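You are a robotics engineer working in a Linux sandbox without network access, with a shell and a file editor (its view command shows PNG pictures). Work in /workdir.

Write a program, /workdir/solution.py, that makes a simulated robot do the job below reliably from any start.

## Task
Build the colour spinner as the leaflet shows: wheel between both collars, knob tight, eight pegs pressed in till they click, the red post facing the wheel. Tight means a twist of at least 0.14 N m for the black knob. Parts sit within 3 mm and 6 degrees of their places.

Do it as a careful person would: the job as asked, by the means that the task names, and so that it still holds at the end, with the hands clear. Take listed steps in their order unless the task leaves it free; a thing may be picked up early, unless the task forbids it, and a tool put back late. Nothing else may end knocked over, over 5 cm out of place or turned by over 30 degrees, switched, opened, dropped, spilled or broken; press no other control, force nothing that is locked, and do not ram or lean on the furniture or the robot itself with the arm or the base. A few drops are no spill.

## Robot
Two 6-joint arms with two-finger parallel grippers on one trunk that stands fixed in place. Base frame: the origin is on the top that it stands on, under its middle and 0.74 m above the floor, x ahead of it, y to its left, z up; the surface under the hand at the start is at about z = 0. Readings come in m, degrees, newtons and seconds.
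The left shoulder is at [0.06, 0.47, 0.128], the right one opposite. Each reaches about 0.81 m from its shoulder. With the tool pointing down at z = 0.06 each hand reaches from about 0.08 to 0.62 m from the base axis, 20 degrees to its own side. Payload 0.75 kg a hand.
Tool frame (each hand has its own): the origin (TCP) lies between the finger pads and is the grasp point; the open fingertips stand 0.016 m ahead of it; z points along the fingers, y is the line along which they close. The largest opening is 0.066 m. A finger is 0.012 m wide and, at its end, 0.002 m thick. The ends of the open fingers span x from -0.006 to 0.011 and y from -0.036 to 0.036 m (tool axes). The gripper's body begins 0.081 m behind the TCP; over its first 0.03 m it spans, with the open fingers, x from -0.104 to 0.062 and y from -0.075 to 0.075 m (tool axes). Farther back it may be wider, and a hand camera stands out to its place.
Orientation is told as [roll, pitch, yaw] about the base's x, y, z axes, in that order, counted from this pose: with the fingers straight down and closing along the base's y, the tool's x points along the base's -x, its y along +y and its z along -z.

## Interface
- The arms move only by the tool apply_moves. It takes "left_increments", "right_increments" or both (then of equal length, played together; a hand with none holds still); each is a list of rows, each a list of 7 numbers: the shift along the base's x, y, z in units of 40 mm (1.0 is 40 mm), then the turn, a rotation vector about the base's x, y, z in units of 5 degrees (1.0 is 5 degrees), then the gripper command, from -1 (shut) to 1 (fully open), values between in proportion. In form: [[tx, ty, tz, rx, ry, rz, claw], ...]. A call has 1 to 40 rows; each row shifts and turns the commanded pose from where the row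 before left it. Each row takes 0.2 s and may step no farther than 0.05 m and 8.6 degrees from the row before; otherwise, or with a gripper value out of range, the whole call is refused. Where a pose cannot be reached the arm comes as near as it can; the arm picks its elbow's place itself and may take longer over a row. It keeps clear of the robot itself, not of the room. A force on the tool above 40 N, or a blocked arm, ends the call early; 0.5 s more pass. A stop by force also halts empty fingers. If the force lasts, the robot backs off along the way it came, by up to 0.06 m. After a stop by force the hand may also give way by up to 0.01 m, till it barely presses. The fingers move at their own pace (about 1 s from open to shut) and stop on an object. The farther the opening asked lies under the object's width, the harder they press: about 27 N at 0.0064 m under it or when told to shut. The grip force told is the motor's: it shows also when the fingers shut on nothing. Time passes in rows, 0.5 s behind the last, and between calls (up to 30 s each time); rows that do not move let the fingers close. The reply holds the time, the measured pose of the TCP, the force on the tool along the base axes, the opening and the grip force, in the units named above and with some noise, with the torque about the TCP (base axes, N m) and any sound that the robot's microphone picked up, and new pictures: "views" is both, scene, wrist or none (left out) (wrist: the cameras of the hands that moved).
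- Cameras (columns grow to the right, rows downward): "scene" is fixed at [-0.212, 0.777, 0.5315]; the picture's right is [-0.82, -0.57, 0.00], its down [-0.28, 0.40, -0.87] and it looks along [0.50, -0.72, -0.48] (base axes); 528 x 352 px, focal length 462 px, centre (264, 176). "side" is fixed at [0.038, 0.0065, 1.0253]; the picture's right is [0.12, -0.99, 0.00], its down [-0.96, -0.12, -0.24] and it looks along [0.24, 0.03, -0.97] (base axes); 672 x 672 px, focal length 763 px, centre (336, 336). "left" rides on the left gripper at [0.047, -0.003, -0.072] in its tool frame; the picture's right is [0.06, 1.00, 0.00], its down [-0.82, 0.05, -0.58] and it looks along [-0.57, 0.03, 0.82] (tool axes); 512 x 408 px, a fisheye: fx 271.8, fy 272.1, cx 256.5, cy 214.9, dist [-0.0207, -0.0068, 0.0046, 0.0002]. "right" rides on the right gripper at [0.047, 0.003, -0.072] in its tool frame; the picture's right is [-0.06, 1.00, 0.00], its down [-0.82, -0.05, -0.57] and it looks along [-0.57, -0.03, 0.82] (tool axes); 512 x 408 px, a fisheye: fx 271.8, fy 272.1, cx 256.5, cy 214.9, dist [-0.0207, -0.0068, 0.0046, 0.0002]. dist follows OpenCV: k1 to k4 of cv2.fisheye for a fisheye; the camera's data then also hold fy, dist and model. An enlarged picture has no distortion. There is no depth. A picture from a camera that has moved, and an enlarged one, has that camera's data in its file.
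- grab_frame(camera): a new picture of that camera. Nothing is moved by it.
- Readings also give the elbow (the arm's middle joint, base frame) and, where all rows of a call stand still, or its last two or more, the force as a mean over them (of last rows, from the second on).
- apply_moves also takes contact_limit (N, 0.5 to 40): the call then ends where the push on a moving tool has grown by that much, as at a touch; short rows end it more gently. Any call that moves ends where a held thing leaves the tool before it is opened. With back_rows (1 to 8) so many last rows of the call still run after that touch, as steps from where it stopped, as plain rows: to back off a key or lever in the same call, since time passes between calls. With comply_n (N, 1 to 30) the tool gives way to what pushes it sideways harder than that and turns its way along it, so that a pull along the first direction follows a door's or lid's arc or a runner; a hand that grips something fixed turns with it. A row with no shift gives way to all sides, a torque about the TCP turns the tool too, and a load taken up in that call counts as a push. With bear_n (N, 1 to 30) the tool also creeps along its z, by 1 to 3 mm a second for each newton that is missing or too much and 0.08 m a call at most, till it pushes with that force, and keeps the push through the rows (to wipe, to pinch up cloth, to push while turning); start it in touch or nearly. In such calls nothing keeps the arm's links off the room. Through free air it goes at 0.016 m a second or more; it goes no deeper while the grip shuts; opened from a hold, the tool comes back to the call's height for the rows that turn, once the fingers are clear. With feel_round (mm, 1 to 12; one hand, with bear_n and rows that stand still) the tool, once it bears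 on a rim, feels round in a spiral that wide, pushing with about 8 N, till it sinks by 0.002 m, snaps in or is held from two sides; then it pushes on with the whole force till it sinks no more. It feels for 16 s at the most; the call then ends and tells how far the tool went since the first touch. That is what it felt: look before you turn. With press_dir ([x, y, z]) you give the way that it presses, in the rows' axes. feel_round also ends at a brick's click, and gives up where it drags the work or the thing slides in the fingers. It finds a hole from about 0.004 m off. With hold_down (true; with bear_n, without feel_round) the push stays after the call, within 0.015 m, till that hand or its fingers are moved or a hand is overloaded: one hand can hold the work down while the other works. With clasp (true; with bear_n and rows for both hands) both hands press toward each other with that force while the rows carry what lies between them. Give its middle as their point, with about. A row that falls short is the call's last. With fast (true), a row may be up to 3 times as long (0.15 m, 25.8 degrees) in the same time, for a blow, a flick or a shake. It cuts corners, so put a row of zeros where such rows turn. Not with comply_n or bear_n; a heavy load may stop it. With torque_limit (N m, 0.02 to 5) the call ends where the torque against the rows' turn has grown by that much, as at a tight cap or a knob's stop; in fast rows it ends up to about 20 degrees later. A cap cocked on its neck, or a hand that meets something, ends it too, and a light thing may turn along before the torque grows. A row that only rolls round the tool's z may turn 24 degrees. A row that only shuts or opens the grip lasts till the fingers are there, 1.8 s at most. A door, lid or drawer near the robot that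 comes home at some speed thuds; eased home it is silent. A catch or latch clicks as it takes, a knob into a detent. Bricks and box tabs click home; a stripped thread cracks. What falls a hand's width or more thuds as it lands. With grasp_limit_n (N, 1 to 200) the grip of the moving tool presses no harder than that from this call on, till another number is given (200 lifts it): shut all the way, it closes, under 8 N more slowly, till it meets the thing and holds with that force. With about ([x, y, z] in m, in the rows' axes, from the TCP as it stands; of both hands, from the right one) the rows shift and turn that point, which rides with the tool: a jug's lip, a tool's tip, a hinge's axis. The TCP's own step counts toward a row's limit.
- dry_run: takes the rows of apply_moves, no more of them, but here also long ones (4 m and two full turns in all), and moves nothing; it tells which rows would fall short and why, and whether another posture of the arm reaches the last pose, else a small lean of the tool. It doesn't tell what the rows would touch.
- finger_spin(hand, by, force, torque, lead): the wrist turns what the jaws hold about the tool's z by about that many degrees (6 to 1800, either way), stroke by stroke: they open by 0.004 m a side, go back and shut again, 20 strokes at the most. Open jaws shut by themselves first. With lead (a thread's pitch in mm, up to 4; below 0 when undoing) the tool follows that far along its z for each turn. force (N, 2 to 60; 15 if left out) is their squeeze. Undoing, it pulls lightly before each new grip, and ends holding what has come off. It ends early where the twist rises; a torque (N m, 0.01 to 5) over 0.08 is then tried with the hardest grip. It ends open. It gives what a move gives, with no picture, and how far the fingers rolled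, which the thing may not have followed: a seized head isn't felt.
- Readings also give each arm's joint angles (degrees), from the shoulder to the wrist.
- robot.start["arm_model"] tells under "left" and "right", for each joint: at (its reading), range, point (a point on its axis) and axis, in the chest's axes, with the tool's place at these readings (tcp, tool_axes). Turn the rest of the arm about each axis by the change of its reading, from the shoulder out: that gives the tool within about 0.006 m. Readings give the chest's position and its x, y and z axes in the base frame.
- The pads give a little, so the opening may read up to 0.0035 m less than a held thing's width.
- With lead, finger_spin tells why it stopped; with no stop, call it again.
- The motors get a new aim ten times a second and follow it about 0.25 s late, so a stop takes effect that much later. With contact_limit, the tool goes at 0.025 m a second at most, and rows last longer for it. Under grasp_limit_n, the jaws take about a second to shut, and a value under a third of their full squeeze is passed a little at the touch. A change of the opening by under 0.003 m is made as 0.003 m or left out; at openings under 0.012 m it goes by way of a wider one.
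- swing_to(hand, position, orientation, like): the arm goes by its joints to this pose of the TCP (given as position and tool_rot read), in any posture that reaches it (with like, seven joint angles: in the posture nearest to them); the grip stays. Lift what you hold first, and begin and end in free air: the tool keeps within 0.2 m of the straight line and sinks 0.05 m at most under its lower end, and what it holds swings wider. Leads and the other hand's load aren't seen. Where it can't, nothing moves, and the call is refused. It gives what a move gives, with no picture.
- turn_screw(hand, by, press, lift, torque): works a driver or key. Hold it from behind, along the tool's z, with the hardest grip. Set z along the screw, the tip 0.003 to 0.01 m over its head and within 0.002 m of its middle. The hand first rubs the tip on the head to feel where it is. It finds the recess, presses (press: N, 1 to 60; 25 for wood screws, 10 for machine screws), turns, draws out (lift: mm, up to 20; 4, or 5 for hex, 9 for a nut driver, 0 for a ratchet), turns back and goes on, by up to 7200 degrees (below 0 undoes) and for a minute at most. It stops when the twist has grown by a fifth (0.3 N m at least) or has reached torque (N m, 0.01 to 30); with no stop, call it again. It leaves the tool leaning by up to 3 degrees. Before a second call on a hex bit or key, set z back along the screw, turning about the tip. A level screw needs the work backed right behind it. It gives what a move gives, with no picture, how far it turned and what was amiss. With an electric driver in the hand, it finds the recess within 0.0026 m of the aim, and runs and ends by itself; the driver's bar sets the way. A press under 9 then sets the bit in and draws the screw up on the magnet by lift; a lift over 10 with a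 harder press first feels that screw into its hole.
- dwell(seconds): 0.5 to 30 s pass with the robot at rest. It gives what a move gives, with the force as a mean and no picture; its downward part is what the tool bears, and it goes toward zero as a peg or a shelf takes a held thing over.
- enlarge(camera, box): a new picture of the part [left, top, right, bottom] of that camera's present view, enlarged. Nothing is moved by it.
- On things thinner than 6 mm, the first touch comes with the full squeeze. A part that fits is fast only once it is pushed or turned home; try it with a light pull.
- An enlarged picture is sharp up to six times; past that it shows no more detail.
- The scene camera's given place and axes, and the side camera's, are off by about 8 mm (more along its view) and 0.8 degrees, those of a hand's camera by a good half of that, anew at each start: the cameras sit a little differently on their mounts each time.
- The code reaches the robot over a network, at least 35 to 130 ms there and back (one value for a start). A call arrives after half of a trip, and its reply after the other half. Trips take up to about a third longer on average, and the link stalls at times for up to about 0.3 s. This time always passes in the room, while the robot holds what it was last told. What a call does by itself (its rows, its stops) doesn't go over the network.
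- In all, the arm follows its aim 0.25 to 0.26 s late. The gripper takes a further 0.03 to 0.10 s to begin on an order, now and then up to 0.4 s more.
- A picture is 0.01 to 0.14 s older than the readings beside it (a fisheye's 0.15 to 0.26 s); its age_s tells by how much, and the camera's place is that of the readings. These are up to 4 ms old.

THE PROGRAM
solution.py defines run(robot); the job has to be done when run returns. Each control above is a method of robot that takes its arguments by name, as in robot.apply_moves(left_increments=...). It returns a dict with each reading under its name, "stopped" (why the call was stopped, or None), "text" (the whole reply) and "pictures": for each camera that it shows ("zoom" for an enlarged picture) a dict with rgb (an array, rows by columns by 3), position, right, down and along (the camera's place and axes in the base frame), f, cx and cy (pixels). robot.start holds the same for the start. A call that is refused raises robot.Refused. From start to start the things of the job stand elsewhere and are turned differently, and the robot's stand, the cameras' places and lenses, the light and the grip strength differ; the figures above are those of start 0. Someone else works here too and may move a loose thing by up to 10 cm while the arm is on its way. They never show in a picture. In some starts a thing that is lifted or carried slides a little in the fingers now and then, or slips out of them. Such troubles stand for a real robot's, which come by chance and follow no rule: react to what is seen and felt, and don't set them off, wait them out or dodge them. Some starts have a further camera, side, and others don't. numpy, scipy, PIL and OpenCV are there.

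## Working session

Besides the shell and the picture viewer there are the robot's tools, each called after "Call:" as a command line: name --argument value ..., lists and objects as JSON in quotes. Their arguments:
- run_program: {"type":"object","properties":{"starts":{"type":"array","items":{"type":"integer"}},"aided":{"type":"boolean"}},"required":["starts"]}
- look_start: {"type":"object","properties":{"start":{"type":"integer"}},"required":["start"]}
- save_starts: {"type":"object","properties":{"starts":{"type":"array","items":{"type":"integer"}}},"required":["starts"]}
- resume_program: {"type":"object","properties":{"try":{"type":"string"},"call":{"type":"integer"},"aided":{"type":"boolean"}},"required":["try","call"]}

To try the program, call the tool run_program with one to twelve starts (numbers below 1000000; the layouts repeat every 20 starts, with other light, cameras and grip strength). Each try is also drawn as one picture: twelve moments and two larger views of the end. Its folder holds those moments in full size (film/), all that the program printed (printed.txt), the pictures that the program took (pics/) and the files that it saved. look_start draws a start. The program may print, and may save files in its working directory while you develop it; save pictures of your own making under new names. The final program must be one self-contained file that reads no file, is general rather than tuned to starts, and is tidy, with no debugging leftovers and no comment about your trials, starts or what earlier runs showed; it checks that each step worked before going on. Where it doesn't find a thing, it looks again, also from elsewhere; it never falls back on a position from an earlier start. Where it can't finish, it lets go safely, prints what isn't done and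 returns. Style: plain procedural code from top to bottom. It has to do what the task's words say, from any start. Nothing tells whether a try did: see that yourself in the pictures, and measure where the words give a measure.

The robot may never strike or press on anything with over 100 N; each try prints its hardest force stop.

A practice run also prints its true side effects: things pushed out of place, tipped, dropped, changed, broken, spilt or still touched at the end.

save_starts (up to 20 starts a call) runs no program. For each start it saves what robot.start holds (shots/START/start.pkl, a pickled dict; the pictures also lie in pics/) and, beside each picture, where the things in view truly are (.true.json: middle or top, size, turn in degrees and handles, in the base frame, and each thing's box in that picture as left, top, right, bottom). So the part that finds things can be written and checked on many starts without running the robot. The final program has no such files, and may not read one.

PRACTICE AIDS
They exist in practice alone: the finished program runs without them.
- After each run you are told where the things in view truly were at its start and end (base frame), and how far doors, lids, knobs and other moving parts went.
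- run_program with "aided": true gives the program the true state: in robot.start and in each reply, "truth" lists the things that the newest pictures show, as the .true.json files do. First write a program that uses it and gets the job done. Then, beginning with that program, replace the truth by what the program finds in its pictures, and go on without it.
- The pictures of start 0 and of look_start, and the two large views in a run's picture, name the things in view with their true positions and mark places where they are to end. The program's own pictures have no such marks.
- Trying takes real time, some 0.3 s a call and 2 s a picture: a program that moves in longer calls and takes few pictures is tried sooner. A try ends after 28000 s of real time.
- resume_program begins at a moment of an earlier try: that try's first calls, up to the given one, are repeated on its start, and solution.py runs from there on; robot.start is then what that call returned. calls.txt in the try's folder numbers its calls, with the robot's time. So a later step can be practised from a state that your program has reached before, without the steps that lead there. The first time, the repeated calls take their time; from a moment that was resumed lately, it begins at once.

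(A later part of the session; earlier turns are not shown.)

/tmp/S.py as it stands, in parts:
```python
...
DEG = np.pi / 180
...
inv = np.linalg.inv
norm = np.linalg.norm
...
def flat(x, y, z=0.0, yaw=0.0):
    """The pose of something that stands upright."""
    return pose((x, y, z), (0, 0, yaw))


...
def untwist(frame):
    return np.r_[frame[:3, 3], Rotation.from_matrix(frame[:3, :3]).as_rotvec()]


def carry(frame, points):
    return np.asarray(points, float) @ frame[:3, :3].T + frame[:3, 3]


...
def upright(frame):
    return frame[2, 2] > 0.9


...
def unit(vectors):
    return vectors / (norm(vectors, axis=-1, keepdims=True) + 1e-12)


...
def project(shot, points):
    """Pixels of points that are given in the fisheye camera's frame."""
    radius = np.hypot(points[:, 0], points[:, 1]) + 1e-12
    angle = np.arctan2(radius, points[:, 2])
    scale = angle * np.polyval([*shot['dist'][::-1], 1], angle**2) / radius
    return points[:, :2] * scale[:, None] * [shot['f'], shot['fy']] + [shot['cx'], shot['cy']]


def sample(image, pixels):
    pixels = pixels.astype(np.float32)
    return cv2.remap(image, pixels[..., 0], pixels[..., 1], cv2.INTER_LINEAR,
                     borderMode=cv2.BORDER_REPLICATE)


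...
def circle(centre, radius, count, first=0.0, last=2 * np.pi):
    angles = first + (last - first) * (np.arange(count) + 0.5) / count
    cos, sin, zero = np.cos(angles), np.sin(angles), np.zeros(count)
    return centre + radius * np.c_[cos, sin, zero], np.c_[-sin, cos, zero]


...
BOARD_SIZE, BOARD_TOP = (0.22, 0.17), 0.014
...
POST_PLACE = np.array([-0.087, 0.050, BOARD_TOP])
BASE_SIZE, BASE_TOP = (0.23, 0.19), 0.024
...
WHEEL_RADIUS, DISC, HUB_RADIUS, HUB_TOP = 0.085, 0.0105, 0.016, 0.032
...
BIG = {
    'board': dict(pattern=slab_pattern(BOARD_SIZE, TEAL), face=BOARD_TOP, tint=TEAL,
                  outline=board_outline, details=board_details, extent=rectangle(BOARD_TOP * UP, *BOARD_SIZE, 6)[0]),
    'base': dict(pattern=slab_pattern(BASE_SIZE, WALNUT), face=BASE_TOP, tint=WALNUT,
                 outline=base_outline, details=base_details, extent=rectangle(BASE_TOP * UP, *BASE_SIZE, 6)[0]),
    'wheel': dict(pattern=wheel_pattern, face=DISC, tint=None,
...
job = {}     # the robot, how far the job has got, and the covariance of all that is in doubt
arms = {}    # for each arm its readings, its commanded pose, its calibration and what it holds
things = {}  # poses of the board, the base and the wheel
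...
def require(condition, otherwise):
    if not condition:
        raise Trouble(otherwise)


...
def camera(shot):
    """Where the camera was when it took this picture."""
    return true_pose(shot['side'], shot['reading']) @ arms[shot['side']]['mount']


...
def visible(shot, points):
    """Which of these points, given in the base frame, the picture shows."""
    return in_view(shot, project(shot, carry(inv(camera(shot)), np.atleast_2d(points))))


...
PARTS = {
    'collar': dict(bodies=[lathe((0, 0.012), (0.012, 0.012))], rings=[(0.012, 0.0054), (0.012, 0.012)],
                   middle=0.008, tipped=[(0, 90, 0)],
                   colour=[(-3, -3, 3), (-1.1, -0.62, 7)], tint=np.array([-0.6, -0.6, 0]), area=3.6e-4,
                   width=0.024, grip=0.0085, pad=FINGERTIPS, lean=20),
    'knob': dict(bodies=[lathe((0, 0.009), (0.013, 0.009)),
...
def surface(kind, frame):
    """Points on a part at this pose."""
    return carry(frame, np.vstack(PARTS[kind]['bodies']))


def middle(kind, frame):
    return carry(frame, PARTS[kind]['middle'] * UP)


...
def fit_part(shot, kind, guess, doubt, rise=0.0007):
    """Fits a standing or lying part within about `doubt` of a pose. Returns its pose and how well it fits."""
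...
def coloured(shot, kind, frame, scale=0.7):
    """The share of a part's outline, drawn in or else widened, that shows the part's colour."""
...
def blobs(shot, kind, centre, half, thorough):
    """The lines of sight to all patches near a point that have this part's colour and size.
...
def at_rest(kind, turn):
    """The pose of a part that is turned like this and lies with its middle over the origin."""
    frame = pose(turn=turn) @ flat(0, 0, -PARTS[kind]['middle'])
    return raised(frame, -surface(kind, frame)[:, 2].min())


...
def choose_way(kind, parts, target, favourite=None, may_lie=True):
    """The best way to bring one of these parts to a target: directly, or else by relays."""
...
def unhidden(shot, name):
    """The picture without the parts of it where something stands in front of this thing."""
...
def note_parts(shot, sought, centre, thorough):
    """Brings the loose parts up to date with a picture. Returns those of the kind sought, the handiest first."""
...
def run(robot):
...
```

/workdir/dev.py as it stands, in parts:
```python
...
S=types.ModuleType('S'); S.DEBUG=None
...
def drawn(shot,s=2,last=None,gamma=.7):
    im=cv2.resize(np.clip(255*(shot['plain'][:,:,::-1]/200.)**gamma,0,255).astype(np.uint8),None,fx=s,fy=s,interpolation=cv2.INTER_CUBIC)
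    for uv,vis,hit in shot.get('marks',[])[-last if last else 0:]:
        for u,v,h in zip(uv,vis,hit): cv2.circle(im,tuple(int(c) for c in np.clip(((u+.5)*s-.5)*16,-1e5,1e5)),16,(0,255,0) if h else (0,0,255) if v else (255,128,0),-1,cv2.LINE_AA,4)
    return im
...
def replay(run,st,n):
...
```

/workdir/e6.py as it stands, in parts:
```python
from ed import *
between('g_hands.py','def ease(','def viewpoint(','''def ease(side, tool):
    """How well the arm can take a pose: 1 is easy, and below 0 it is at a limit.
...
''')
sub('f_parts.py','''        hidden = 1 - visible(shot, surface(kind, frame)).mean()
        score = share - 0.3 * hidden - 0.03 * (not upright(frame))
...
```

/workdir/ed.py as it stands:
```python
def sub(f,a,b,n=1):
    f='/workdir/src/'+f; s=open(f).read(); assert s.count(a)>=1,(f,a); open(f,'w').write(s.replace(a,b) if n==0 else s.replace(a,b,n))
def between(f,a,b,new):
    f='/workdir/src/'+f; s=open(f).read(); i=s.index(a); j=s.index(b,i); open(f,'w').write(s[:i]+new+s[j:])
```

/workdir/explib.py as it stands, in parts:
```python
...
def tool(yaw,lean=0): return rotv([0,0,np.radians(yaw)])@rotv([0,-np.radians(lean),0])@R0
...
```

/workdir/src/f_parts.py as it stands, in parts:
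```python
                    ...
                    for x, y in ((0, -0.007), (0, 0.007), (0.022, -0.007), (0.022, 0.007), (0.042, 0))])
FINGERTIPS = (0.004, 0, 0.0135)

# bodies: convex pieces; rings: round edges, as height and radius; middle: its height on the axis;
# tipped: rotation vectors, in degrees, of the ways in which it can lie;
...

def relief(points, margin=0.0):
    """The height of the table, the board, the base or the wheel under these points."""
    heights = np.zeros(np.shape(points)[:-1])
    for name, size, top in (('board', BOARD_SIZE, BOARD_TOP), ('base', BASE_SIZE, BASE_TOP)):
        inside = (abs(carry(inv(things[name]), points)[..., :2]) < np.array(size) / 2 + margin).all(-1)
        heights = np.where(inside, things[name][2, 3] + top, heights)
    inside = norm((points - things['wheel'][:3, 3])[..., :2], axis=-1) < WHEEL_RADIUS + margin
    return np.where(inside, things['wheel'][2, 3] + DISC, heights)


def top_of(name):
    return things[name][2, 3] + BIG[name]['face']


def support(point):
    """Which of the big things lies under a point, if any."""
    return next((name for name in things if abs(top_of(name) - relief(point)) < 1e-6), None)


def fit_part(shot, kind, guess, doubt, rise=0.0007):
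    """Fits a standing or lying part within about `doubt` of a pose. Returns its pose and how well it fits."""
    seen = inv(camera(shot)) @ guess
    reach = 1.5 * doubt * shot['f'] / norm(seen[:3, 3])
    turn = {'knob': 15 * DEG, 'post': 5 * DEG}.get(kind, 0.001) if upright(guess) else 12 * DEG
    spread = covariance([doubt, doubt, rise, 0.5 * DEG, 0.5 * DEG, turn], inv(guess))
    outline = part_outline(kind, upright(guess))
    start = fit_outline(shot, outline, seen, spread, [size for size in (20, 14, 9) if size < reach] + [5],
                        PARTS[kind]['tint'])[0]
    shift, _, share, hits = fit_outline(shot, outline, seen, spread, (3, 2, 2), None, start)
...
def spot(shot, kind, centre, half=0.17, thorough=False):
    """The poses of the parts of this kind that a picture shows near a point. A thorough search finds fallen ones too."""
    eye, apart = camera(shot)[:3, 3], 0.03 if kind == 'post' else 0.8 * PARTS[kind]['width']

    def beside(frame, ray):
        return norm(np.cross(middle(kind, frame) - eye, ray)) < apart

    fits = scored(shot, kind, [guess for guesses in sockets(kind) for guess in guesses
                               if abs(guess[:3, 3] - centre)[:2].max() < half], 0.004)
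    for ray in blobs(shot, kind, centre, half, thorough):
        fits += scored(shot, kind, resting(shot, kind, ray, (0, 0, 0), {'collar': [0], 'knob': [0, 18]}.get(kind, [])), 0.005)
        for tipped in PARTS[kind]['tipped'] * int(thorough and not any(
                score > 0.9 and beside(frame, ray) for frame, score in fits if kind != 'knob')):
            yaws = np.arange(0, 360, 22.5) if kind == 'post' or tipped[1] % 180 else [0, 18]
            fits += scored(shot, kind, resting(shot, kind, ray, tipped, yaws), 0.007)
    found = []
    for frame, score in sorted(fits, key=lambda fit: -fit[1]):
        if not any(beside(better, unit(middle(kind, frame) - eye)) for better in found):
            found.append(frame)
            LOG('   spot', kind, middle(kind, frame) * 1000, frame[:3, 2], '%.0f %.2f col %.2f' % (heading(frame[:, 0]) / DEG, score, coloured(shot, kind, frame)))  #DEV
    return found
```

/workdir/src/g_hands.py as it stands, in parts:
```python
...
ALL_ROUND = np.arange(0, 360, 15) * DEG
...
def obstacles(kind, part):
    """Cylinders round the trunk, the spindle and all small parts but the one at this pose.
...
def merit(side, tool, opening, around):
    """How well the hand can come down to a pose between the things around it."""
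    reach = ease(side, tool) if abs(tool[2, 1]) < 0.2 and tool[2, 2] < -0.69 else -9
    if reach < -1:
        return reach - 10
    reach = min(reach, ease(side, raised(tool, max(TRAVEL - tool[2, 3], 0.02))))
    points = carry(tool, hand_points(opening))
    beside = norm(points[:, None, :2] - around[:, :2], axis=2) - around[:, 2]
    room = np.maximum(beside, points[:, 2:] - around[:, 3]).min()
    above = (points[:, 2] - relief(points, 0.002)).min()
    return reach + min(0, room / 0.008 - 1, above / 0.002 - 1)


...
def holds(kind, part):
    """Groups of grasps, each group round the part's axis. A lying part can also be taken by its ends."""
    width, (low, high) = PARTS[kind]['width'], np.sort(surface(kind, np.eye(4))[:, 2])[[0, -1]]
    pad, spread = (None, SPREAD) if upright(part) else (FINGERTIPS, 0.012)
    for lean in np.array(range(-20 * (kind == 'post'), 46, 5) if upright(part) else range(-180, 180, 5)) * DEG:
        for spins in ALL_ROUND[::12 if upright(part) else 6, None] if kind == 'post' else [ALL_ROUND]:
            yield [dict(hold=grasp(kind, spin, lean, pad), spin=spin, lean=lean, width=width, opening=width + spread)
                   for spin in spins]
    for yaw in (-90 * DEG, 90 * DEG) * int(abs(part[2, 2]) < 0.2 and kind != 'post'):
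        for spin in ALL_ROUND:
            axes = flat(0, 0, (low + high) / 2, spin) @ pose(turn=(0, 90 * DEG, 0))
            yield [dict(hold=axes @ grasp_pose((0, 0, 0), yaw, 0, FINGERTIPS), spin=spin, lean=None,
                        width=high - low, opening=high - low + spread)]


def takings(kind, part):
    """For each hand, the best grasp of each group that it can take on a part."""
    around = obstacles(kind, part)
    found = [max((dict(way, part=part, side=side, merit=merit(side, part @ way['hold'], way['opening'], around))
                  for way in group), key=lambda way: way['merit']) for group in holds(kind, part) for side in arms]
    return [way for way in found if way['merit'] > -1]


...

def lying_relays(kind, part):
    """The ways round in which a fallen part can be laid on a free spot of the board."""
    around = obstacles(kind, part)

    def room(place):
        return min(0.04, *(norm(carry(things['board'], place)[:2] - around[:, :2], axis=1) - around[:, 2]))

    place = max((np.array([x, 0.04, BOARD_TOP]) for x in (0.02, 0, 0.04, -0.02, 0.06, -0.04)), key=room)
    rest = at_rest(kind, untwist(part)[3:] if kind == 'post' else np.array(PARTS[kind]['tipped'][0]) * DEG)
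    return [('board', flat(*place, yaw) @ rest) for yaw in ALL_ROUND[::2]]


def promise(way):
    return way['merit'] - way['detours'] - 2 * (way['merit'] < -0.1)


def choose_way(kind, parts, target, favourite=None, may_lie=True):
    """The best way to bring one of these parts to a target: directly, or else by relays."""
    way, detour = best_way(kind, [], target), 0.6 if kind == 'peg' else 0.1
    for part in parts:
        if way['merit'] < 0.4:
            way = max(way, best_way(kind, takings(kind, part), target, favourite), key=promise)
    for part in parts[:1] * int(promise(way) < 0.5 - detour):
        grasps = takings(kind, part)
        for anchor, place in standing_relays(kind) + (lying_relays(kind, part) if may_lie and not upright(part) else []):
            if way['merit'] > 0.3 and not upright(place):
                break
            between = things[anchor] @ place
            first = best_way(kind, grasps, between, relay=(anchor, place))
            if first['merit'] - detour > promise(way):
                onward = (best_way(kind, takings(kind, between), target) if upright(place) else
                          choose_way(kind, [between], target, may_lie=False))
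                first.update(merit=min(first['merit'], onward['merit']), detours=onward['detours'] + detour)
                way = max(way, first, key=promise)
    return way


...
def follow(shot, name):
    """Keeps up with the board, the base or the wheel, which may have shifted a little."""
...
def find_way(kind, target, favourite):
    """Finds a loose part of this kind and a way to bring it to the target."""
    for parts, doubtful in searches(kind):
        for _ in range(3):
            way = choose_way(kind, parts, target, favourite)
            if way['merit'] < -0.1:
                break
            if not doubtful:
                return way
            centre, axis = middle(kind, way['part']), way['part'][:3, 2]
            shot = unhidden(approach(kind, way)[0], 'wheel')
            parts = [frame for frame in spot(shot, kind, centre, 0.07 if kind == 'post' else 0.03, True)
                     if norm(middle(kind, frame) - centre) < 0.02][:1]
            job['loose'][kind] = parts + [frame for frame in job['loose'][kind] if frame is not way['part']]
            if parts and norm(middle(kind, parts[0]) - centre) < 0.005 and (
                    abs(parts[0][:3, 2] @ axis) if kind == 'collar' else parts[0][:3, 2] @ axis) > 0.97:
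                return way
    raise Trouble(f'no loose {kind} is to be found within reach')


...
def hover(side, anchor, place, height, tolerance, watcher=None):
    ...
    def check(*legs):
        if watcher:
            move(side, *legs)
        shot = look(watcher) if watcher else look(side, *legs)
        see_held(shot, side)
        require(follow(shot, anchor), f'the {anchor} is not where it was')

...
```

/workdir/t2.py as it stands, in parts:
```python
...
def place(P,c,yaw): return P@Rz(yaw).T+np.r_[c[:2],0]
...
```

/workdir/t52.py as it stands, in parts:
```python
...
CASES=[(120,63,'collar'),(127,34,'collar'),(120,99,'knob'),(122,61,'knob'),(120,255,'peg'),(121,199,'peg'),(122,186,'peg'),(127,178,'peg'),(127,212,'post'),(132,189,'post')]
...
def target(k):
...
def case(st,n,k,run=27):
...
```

```bash
cd /workdir && cat > t53.py <<'E'
from fake import *
S.LOG=print
ims=[]
for st,n,k in [(127,35,'collar'),(132,190,'post'),(132,193,'post')]:
    sh=replay(27,st,n-1); S.DEBUG=None
    S.LOG=lambda *a:0
    parts=S.note_parts(sh,k,carry(S.camera(sh),(0,0,0.25))*[1,1,0],True)
    print('far',[ (S.middle(k,p)*1000).round() for p in parts])
    sh=replay(27,st,n); sh=S.unhidden(sh,'wheel'); S.DEBUG=dbg; sh['marks']=[]
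    for p in parts:
        c=S.middle(k,p)
        print('close', c*1000, S.blobs(sh,k,c,0.07,True))
        for d in (0.005,):
            f,share=S.fit_part(sh,k,p,d); print(d,(S.middle(k,f)*1000).round(1),share,S.coloured(sh,k,f),S.coloured(sh,k,f,1.3),1-S.visible(sh,S.surface(k,f)).mean())
            px=S.project(sh,carry(inv(S.camera(sh))@f,S.circle((0,0,0.012),0.009,6)[0] if k=='collar' else np.array([[0,0,z] for z in (0,0.02,0.04,0.06)])))
            print(S.sample(sh['tints'],px[None])[0], S.sample(sh['rgb'],px[None])[0])
    ims.append(drawn(sh,1,1))
cv2.imwrite('v/a.png',np.hstack(ims))
E
python3 t53.py 2>&1 | head -70 | cut -c1-200
```

```text
far [array([332., -95.,  21.])]
close [332.28 -94.79  20.77] []
0.005 [332.4 -96.2  20.8] 0.875 0.0 0.0 0.0
[[-1.21 -0.58  4.14]
 [-0.77 -0.6   5.1 ]
 [-0.74 -0.66  5.14]
 [-0.84 -0.66  5.1 ]
 [-0.7  -0.7   5.18]
 [-0.99 -0.57  4.89]] [[118  83  29]
 [254 234 111]
 [253 242 113]
 [255 233 105]
 [255 255 121]
 [237 190  83]]
far [array([ 394., -110.,    7.])]
close [ 394.02 -110.47    6.82] [array([ 0.12,  0.77, -0.62])]
0.005 [ 393.9 -109.6    6.8] 0.8309859154929577 0.5625 0.0 0.0
[[-0.39  0.44  4.68]
 [-0.35  0.43  4.71]
 [-0.22  0.33  4.78]
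 [-0.17  0.3   4.88]] [[154  99 102]
 [153 102 106]
 [147 111 117]
 [156 122 131]]
far [array([ 394., -111.,    7.])]
close [ 393.56 -110.87    6.9 ] [array([ 0.13,  0.77, -0.62])]
0.005 [ 394.  -109.5    6.9] 0.7887323943661971 0.5625 0.0 0.0
[[-0.39  0.43  4.68]
 [-0.35  0.43  4.7 ]
 [-0.23  0.32  4.78]
 [-0.17  0.31  4.86]] [[158 103 105]
 [158 105 109]
 [151 113 118]
 [159 124 135]]
```

View /workdir/v/a.png

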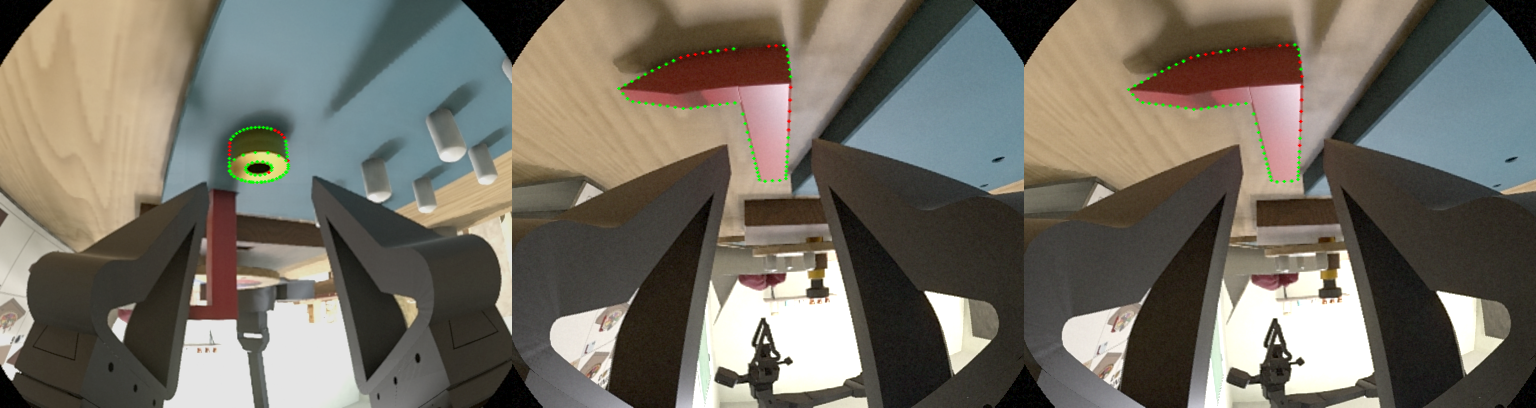

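```bash
cd /workdir && cat t51.py fake.py t47.py | cut -c1-260; cp -r src src_v027
```

```text
# where can a lying part not be taken?
from fake import *
import t36
kind=sys.argv[1]; rng=np.random.default_rng(int(sys.argv[2])); bad=[]; N=int(sys.argv[3]); n=0; ok=[]
S.LOG=lambda *a:0
while n<N:
    st=int(rng.integers(20)); B,A,Wh,L=t36.layout(st); S.things.update(board=B,base=A,wheel=flat(*(A@S.WHEEL_SEAT)[:3,3]))
    src=L[kind][rng.integers(len(L[kind]))]; L[kind]=[f for f in L[kind] if f is not src]
    if kind=='peg': L=dict(L,peg=[],collar=[],knob=[])
    if kind=='knob': L=dict(L,collar=[])
    S.job.update(loose=L,mounted=True,pegs=list(range(7))*(kind=='peg'),bare=set(range(8)) if kind=='peg' else set())
    p=src[:3,3]+np.r_[rng.normal(0,.045,2)+[0,.02],0]; fl=float(S.relief(p)); part=flat(*p[:2],fl,rng.uniform(0,6.28))@S.at_rest(kind,np.array(PARTS[kind]['tipped'][0])*DEG)
    pts=S.surface(kind,part); ar=S.obstacles(kind,part)
    if (S.relief(pts)-pts[:,2]).max()>0.001 or (norm(pts[:,None,:2]-ar[:,:2],axis=2)-ar[:,2]).min()<-0.001: continue
    n+=1; T=S.takings(kind,part); m=max([w['merit'] for w in T],default=-9)
    q=carry(inv(B),p)
    if m<-0.1: print(st,(p*1000).round()[:2],'board',(q*1000).round()[:2],'floor %.0f'%(fl*1000),part[:2,2],'%.2f'%m,flush=True)
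    ok.append(m)
print(np.percentile(ok,[5,10,25,50]),np.mean(np.array(ok)<-0.1))
# kinematic stand-in for the robot, to catch plain programming errors
from dev import *
class Fake:
    class Refused(Exception): pass
    def __init__(s): s.n=0; s.start={}; s.rows=0
    def reply(s,text=''):
        r=dict(text=text,stopped=None,clock=s.rows*.2)
        for side,a in S.arms.items():
            q=joints(side,a['command']); sag,fr=slack(q); q=q+sag-a['way']*fr-a['bias']; T=forward(side,q)
            r.update({side+'_position':T[:3,3],side+'_tool_rot':Rotation.from_matrix((T@FINGERS_DOWN)[:3,:3]).as_euler('xyz',degrees=True),side+'_grip_width':max(a['asked'],s.width),side+'_grip_force':0,side+'_joint angles':q/DEG,side+'_contact_force':[0,0,0],
        return r
    def apply_moves(s,**k):
        rows=np.array(k.get('left_increments') or k.get('right_increments')); assert len(rows)<=40 and norm(rows[:,:3],axis=1).max()<=1.25 and norm(rows[:,3:6],axis=1).max()<=1.72; s.rows+=len(rows)+2.5; s.n+=1
        r=s.reply(s.text)
        if 'torque_limit' in k: r['stopped']='torque'
        return r
    def swing_to(s,**k): return s.reply()
    width=0.0115; text='heard: snap'
def setup(run,st,done,quiet=True):
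    sh=replay(run,st,1); lens={key: sh[key] for key in ('f', 'fy', 'cx', 'cy', 'dist', 'free')}
    for f in sorted(glob.glob(rundir(run,st)+'/state*.pkl')):
        j,a,t,n=pickle.load(open(f,'rb'))
        if j['done']==done: break
    S.job.update(j,robot=Fake(),bare=set(),left_at=None,upset=False,snapped=False,loose={k:[] for k in ('collar','knob','peg','post')}); S.arms.update(a); S.things.update(t)
    for a in S.arms.values(): a['lens']=lens
    S.SOUND=lambda r:''; S.TRUTH=lambda *a:0; S.CHECK=print
    S.LOG=lambda *a: None if quiet and a[0].startswith(('  move','  PRESS','  LAND','   hover','   pick')) else print(*a)
    S.look=lambda side,*legs,opening=None: (S.move(side,*legs,opening=opening,rest=3),{'side':side})[1]
    S.follow=lambda *a:True; S.see_held=lambda *a:None; S.refit=lambda shot,kind,part,d:part; S.count_sectors=lambda *a:0; S.unhidden=lambda s,n:s
    S.visible=lambda s,p:np.ones(1,bool); S.grips=lambda *a:True; S.count_pegs=lambda side:S.locate('wheel',side)
    B=S.things['board']
    W={'peg':[B@flat(*p) for p in PEG_PLACES],'collar':[B@flat(x,0.05,BOARD_TOP) for x in (-0.03,0.024)],'knob':[B@flat(0.082,0.05,BOARD_TOP)],'post':[B@flat(*POST_PLACE,90*DEG)]}
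    for k in W: W[k]=[flat(*f[:3,3],heading(f[:,0])) for f in W[k]]
    S.spot=lambda shot,kind,c,half=0.17,thorough=False: [f for f in W[kind] if abs(S.middle(kind,f)-c)[:2].max()<half]
    if not hasattr(S,'pick0'): S.pick0,S.let0=S.pick,S.let_go
    def pick(kind,way):
        if kind in W: W[kind][:]=[f for f in W[kind] if f is not way['part']]
        S.pick0(kind,way)
    def let_go(side,*a):
        h=S.arms[side]['held']
        if h and h['way'].get('relay'): f=S.held_pose(side); W[h['kind']].append(flat(*f[:3,3],heading(f[:,0])) if upright(f) else f)
        S.let0(side,*a)
    S.pick,S.let_go=pick,let_go
    flip=[0]
    def standing(kind,anchor,place,fav=None,leeway=0):
        S.locate(anchor,fav,place); flip[0]^=1; return [] if flip[0] else [1]
    S.standing=standing
    return W
# planning for fallen parts
from fake import *
import time
def fmt(w): return '--' if w['merit']<-0.1 else '%s %s/%.1f det %.1f %s'%(w['side'][0],w['lean'] if w['lean'] is None else round(w['lean']/DEG),w['merit'],w['detours'],'' if not w['relay'] else 'R %s %s'%(w['relay'][0],'up' if upright(w['relay'][1]) else 'lyin
for kind in sys.argv[1:]:
  for st,n,k,frame in pickle.load(open(f'/tmp/found_{kind}.pkl','rb')):
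    S.LOG=lambda *a:0
    sh=replay(25,st,n); side=S.peg_side(); c=S.things['wheel'][:3,3]
    number=min(range(8),key=lambda k:abs(S.off_station(side,k)))
    target=S.things['wheel']@(flat(*hole(number)) if k=='peg' else S.KNOB_SEAT if k=='knob' else S.TOP_COLLAR_SEAT)
    t=time.time(); w=S.choose_way(k,[frame],target,side if k=='peg' else None)
    print(st,n,k,(S.middle(k,frame)*1000).round(),frame[:3,2],S.support(S.middle(k,frame)),'|',fmt(w),'%.1fs'%(time.time()-t),flush=True)
```

```bash
cd /workdir && cat > e7.py <<'E'
from ed import *
between('f_parts.py','def relief(','def support(','''def top_of(name):
    return things[name][2, 3] + BIG[name]['face']


def outside(name, points):
    """How far these points lie outside the board, the base or the wheel, as seen from above."""
    local = carry(inv(things[name]), points)[..., :2]
    if name == 'wheel':
        return norm(local, axis=-1) - WHEEL_RADIUS
    return (abs(local) - np.array(BOARD_SIZE if name == 'board' else BASE_SIZE) / 2).max(-1)


def relief(points, margin=0.0):
    """The height of the table, the board, the base or the wheel under these points."""
    return np.max([top_of(name) * (outside(name, points) < margin) for name in things], axis=0)


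''')
sub('f_parts.py','''        if not any(beside(better, unit(middle(kind, frame) - eye)) for better in found):''','''        if score > 0.5 and frame[0, 3] < LEAFLET and not any(
                beside(better, unit(middle(kind, frame) - eye)) for better in found):''')
sub('f_parts.py','''FINGERTIPS = (0.004, 0, 0.0135)
''','''FINGERTIPS = (0.004, 0, 0.0135)
LEAFLET = 0.46  # the leaflet, with its pictures of the parts, stands farther ahead than this
''')
sub('g_hands.py','''abs(tool[2, 1]) < 0.2 and tool[2, 2] < -0.69''','''abs(tool[2, 1]) < 0.45 and tool[2, 2] < -0.69''')
sub('g_hands.py','''    above = (points[:, 2] - relief(points, 0.002)).min()
    return reach + min(0, room / 0.008 - 1, above / 0.002 - 1)''','''    clear = min(points[:, 2].min(), *(np.maximum(outside(name, points), points[:, 2] - top_of(name)).min() for name in things))
    return reach + min(0, room / 0.008 - 1, clear / 0.002 - 1) - 0.5 * abs(tool[2, 1])''')
sub('g_hands.py','(FINGERTIPS, 0.012)','(FINGERTIPS, 0.008)')
sub('g_hands.py','''            job['loose'][kind] = parts + [''','''            if not parts:
                part, share = fit_part(shot, kind, way['part'], 0.004)
                parts = [part] * int(share > 0.75)
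            job['loose'][kind] = parts + [''')
sub('g_hands.py','''        require(follow(shot, anchor), f''','''        require(follow(shot, anchor) or anchor == 'board', f''')
E
(time python3 t51.py peg 1 250) 2>&1 | tail -22 | cut -c1-150; python3 e7.py; (time python3 t51.py peg 1 250) 2>&1 | tail -20 | cut -c1-150
```

```text
fingers right [ 4.94  2.63 -5.07] 1.0
14 [ 195. -153.] board [-80. -95.] floor 0 [-0.17  0.99] -9.00
2 [ 323. -258.] board [125.  33.] floor 0 [0.7  0.72] -9.00
11 [314.   0.] board [-133.   24.] floor 0 [-0.8 -0.6] -0.55
17 [157.  93.] board [-229. -118.] floor 0 [0.76 0.65] -9.00
12 [ 183. -190.] board [ 57. -99.] floor 0 [-0.75  0.67] -9.00
0 [306.  -6.] board [-127.   16.] floor 0 [-0.89 -0.45] -9.00
8 [233.  -1.] board [-132.  -57.] floor 0 [0.83 0.56] -9.00
1 [212. -15.] board [-119.  -71.] floor 0 [-0.99  0.15] -9.00
10 [  72. -325.] board [  92. -218.] floor 0 [-0.29  0.96] -0.39
5 [143. -93.] board [ -28. -100.] floor 0 [-0.76  0.65] -9.00
6 [282.  16.] board [-149.   -8.] floor 24 [ 0.91 -0.41] -0.63
18 [187. -92.] board [ -41. -103.] floor 0 [-0.78  0.62] -0.35
16 [ 192. -149.] board [ 16. -98.] floor 0 [0.26 0.96] -0.66
[-0.22  0.85  0.94  0.97] 0.052

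real	0m23.909s
user	0m23.853s
sys	0m0.140s
fingers right [ 4.94  2.63 -5.07] 1.0
14 [ 195. -153.] board [-80. -95.] floor 0 [-0.17  0.99] -0.53
11 [314.   0.] board [-133.   24.] floor 0 [-0.8 -0.6] -0.27
17 [157.  93.] board [-229. -118.] floor 0 [0.76 0.65] -9.00
12 [ 183. -190.] board [ 57. -99.] floor 0 [-0.75  0.67] -0.33
8 [233.  -1.] board [-132.  -57.] floor 0 [0.83 0.56] -9.00
1 [212. -15.] board [-119.  -71.] floor 0 [-0.99  0.15] -0.21
10 [  72. -325.] board [  92. -218.] floor 0 [-0.29  0.96] -0.39
5 [143. -93.] board [ -28. -100.] floor 0 [-0.76  0.65] -0.40
[0.47 0.85 0.94 0.97] 0.032

real	0m34.170s
user	0m34.255s
sys	0m0.092s
```

```bash
cd /workdir && (time python3 t52.py 0 1 2 3 4 > /tmp/a.txt 2>&1 & python3 t52.py 5 6 7 8 9 > /tmp/b.txt 2>&1; wait) 2>&1 | tail -3; cat /tmp/a.txt /tmp/b.txt | cut -c1-220 | head -30
```

```text
real	2m1.744s
user	2m0.873s
sys	0m0.067s
0 120 63 collar [313. -29.  21.] [0. 0. 1.] loose {'collar': 1, 'knob': 1, 'peg': 8, 'post': 0} take left 25 -0.42 | ---0.4 3.9s
1 127 34 collar [332. -95.  21.] [0. 0. 1.] loose {'collar': 1, 'knob': 1, 'peg': 8, 'post': 1} take right 20 0.99 | r 35/0.8 det 0.0  0.5s
2 120 99 knob [320.  -8.  16.] [ 0.55 -0.69  0.47] loose {'collar': 0, 'knob': 1, 'peg': 8, 'post': 0} take left 80 0.28 | r -70/-0.0 det 0.2 R board lying 23.5s
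4 120 255 peg [214.   9.   6.] [0.72 0.69 0.  ] loose {'collar': 0, 'knob': 0, 'peg': 2, 'post': 0} take right 95 -0.16 | ---0.2 44.4s
4 120 255 peg [321.  -4.   7.] [ 0.7  -0.71  0.  ] loose {'collar': 0, 'knob': 0, 'peg': 2, 'post': 0} take left 105 0.12 | ---0.4 45.6s
5 121 199 peg [196. -16.   6.] [-0.96  0.3   0.  ] loose {'collar': 0, 'knob': 0, 'peg': 1, 'post': 1} take None | ---9.0 25.8s
6 122 186 peg [340.   1.   7.] [-0.95 -0.31  0.  ] loose {'collar': 0, 'knob': 0, 'peg': 2, 'post': 0} take left None 0.13 | ---0.8 38.6s
7 127 178 peg [236.  87.  63.] [0. 0. 1.] loose {'collar': 0, 'knob': 0, 'peg': 1, 'post': 0} take left 0.0 0.99 | r 20/1.0 det 0.0  0.7s
8 127 212 post [354. -78.  21.] [ 0.09 -1.    0.  ] loose {'collar': 1, 'knob': 1, 'peg': 0, 'post': 1} take left 120 -0.17 | ---0.3 4.9s
9 132 189 post [ 394. -110.    7.] [ 0.15 -0.99  0.  ] loose {'collar': 0, 'knob': 0, 'peg': 0, 'post': 1} take right -90 0.92 | r -45/0.4 det 0.1 R board up 0.3s
```

```bash
cd /workdir && cat > t54.py <<'E'
from t52 import *
import cProfile,pstats
st,n,k=CASES[6]; sh,parts=case(st,n,k)
cProfile.run("w=S.choose_way(k,[parts[0]],target(k))",'/tmp/p'); pstats.Stats('/tmp/p').sort_stats('cumtime').print_stats(22)
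E
python3 t54.py 2>&1 | head -34 | cut -c1-140
```

```text
Sat Dec 26 13:48:01 2026    /tmp/p

         33296966 function calls (33251235 primitive calls) in 49.104 seconds

   Ordered by: cumulative time
   List reduced from 140 to 22 due to restriction <22>

   ncalls  tottime  percall  cumtime  percall filename:lineno(function)
        1    0.000    0.000   49.104   49.104 {built-in method builtins.exec}
        1    0.000    0.000   49.103   49.103 <string>:1(<module>)
     13/1    0.004    0.000   49.100   49.100 /tmp/S.py:1080(choose_way)
89659/43954    0.088    0.000   43.277    0.001 {built-in method builtins.max}
   152880    8.076    0.000   41.937    0.000 /tmp/S.py:984(merit)
       94    0.023    0.000   25.462    0.271 /tmp/S.py:1017(takings)
      182    0.019    0.000   23.630    0.130 /tmp/S.py:1041(best_way)
     1674    0.009    0.000   23.581    0.014 /tmp/S.py:1025(putting)
   119424    0.223    0.000   22.815    0.000 /tmp/S.py:1020(<genexpr>)
    41850    0.167    0.000   20.366    0.000 /tmp/S.py:1028(<genexpr>)
   116135    0.960    0.000   15.350    0.000 /tmp/S.py:918(ease)
   116135    0.404    0.000   13.596    0.000 /tmp/S.py:481(wanted_joints)
   574070   12.035    0.000   12.035    0.000 {method 'reduce' of 'numpy.ufunc' objects}
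   116135    2.225    0.000   10.869    0.000 /tmp/S.py:100(joints)
   182820    0.416    0.000    6.401    0.000 /tmp/S.py:993(<genexpr>)
   632147    1.132    0.000    5.799    0.000 /tmp/S.py:19(pose)
   137115    0.721    0.000    5.686    0.000 /tmp/S.py:779(outside)
     1769    0.149    0.000    3.364    0.002 /tmp/S.py:968(obstacles)
   632147    3.120    0.000    3.120    0.000 {Rodrigues}
   286088    0.114    0.000    2.773    0.000 /tmp/S.py:27(flat)
```

```bash
cd /workdir && cat > e8.py <<'E'
from ed import *
sub('g_hands.py','''    return reach + min(0, room / 0.008 - 1, clear / 0.002 - 1) - 0.5 * abs(tool[2, 1])''','''    free = min(1 - abs(tool[2, 1]), room / 0.008, clear / 0.002)
    return reach * free if min(reach, free) > 0 else min(reach, free)''')
sub('g_hands.py','''    if reach < -1:
        return reach - 10
''','''    if reach < -0.5:
        return reach - 10
''')
between('g_hands.py','def lying_relays(','def promise(','''def lying_relays(kind, part):
    """The ways round in which a fallen part can be laid on the board: where it has most room, or near both hands."""
    around = obstacles(kind, part)

    def room(place):
        return min(0.04, *(norm(carry(things['board'], place)[:2] - around[:, :2], axis=1) - around[:, 2]))

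    spots = [np.array([x, y, BOARD_TOP]) for y in (0.04, 0.015, -0.01) for x in (0.02, 0, 0.04, -0.02, 0.06, -0.04, -0.06)]
    places = max(spots, key=room), max(spots, key=lambda place: min(room(place), 0.025) - 0.1 * place[0])
    rest = at_rest(kind, untwist(part)[3:] if kind == 'post' else np.array(PARTS[kind]['tipped'][0]) * DEG)
    return [('board', flat(*place, yaw) @ rest) for place in places for yaw in ALL_ROUND[::2]]


''')
sub('g_hands.py','''            if way['merit'] > 0.3 and not upright(place):
                break''','''            if way['merit'] > (0.7 if upright(place) else 0.3):
                break''')
sub('g_hands.py','''            if first['merit'] - detour > promise(way):''','''            if first['merit'] > max(-0.1, promise(way) + detour + 0.05):''')
sub('g_hands.py','''    return [way for way in found if way['merit'] > -1]''','''    return [way for way in found if way['merit'] > -0.5]''')
E
python3 e8.py; (time python3 t52.py 0 1 2 3 4 > /tmp/a.txt 2>&1 & python3 t52.py 5 6 7 8 9 > /tmp/b.txt 2>&1; python3 t51.py peg 1 250 >> /tmp/b.txt; wait) 2>&1 | tail -3; cat /tmp/a.txt /tmp/b.txt | cut -c1-220 | head -30
```

```text
real	0m32.057s
user	0m31.437s
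sys	0m0.128s
0 120 63 collar [313. -29.  21.] [0. 0. 1.] loose {'collar': 1, 'knob': 1, 'peg': 8, 'post': 0} take left 45 -0.32 | ---0.3 1.5s
1 127 34 collar [332. -95.  21.] [0. 0. 1.] loose {'collar': 1, 'knob': 1, 'peg': 8, 'post': 1} take right 20 0.99 | r 35/0.8 det 0.0  0.6s
2 120 99 knob [320.  -8.  16.] [ 0.55 -0.69  0.47] loose {'collar': 0, 'knob': 1, 'peg': 8, 'post': 0} take left 80 0.30 | r -70/0.2 det 0.2 R board lying 20.4s
4 120 255 peg [214.   9.   6.] [0.72 0.69 0.  ] loose {'collar': 0, 'knob': 0, 'peg': 2, 'post': 0} take left -95 0.11 | r 95/0.0 det 0.6 R board lying 2.9s
4 120 255 peg [321.  -4.   7.] [ 0.7  -0.71  0.  ] loose {'collar': 0, 'knob': 0, 'peg': 2, 'post': 0} take left 105 0.16 | r 105/0.1 det 0.6 R board lying 2.4s
5 121 199 peg [196. -16.   6.] [-0.96  0.3   0.  ] loose {'collar': 0, 'knob': 0, 'peg': 1, 'post': 1} take None | ---9.0 0.4s
6 122 186 peg [340.   1.   7.] [-0.95 -0.31  0.  ] loose {'collar': 0, 'knob': 0, 'peg': 2, 'post': 0} take left None 0.17 | ---9.0 1.8s
7 127 178 peg [236.  87.  63.] [0. 0. 1.] loose {'collar': 0, 'knob': 0, 'peg': 1, 'post': 0} take left 0.0 0.99 | r 20/1.0 det 0.0  0.6s
8 127 212 post [354. -78.  21.] [ 0.09 -1.    0.  ] loose {'collar': 1, 'knob': 1, 'peg': 0, 'post': 1} take left 135 -0.06 | r 120/-0.1 det 0.2 R board lying 4.0s
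9 132 189 post [ 394. -110.    7.] [ 0.15 -0.99  0.  ] loose {'collar': 0, 'knob': 0, 'peg': 0, 'post': 1} take right -90 0.92 | r -45/0.4 det 0.1 R board up 0.2s
fingers right [ 4.94  2.63 -5.07] 1.0
14 [ 195. -153.] board [-80. -95.] floor 0 [-0.17  0.99] -0.10
11 [314.   0.] board [-133.   24.] floor 0 [-0.8 -0.6] -0.10
17 [157.  93.] board [-229. -118.] floor 0 [0.76 0.65] -0.30
8 [233.  -1.] board [-132.  -57.] floor 0 [0.83 0.56] -9.00
1 [212. -15.] board [-119.  -71.] floor 0 [-0.99  0.15] -0.19
[0.49 0.85 0.94 0.97] 0.02
```

```bash
cd /workdir && for s in 120 121 122 125 127 130 132 137; do echo $s; grep -a "FALLEN red" runs/027_start$s/log.txt | uniq | head -3; grep -a "marker post" runs/027_start$s/*.txt | grep -av FALLEN | head -2 | cut -c1-250; done; for s in 120 121 122 125 127 130 137; do echo $s $(grep -a "FALLEN red\|^SHOT" runs/027_start$s/log.txt | grep -a -A3 -m1 "FALLEN red" | tr '\n' ' ' | cut -c1-200); done
```

```text
120
   FALLEN red marker post [0.368, -0.045, 0.04] 180.0 19
   FALLEN red marker post [0.368, -0.045, 0.04] 180.0 18
   FALLEN red marker post [0.368, -0.045, 0.04] -179.0 17
121
   FALLEN red marker post [0.413, -0.033, 0.007] 95.0 90
   FALLEN red marker post [0.301, -0.157, 0.021] 36.0 90
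122
   FALLEN red marker post [0.354, -0.035, 0.047] -178.0 18
   FALLEN red marker post [0.354, -0.035, 0.047] -179.0 18
   FALLEN red marker post [0.355, -0.034, 0.046] -179.0 19
125
   FALLEN red marker post [0.328, -0.052, 0.04] 175.0 18
   FALLEN red marker post [0.328, -0.053, 0.04] 175.0 17
   FALLEN red marker post [0.328, -0.052, 0.04] 175.0 17
127
   FALLEN red marker post [0.371, -0.073, 0.021] -175.0 90
130
132
   FALLEN red marker post [0.412, -0.1, 0.007] -171.0 90
137
   FALLEN red marker post [0.414, 0.043, 0.007] 150.0 90
   FALLEN red marker post [0.303, -0.164, 0.126] 62.0 90
   FALLEN red marker post [0.302, -0.165, 0.126] 61.0 90
120 FALLEN red marker post [0.368, -0.045, 0.04] 180.0 19 SHOT 15 right SHOT 16 left SHOT 17 left
121 FALLEN red marker post [0.413, -0.033, 0.007] 95.0 90 SHOT 231 right SHOT 232 left SHOT 233 right
122 FALLEN red marker post [0.354, -0.035, 0.047] -178.0 18 SHOT 13 right SHOT 14 right SHOT 15 right
125 FALLEN red marker post [0.328, -0.052, 0.04] 175.0 18 SHOT 151 right SHOT 152 left SHOT 153 right
127 FALLEN red marker post [0.371, -0.073, 0.021] -175.0 90 SHOT 211 right SHOT 212 right SHOT 213 right
130
137 FALLEN red marker post [0.414, 0.043, 0.007] 150.0 90 SHOT 163 right SHOT 164 left SHOT 165 right
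```

```bash
cd /workdir && cat > t55.py <<'E'
from fake import *
S.LOG=lambda *a:0
ims=[]
for st,rng in [(120,range(15,60)),(122,range(13,60)),(125,range(151,200))]:
    got=0
    for n in rng:
        try: sh=replay(27,st,n)
        except Exception as e: continue
        P=S.things['board']@flat(*POST_PLACE)
        pts=carry(P,[(0,0,0),(0,0,0.07),(0.02,0,0.06),(-0.02,0,0.06),(0,0.02,0.06),(0,-0.02,0.06)])
        if S.visible(sh,pts).all() and not any(a['held'] for a in S.arms.values()):
            px=S.project(sh,carry(inv(S.camera(sh)),pts)).mean(0).astype(int)
            im=drawn(sh,1); im=cv2.copyMakeBorder(im,100,100,100,100,cv2.BORDER_CONSTANT)[px[1]+20:px[1]+180,px[0]+20:px[0]+180]
            im=cv2.resize(im,None,fx=2,fy=2,interpolation=cv2.INTER_CUBIC); cv2.putText(im,f'{st} {n}',(5,20),0,.6,(255,255,255),2); ims.append(im); got+=1
            if got==4: break
    ims+= [ims[-1]*0]*(4-got)
cv2.imwrite('v/a.png',np.vstack([np.hstack(ims[k:k+4]) for k in (0,4,8)]))
E
python3 t55.py | head
```

```text
(no output)
```

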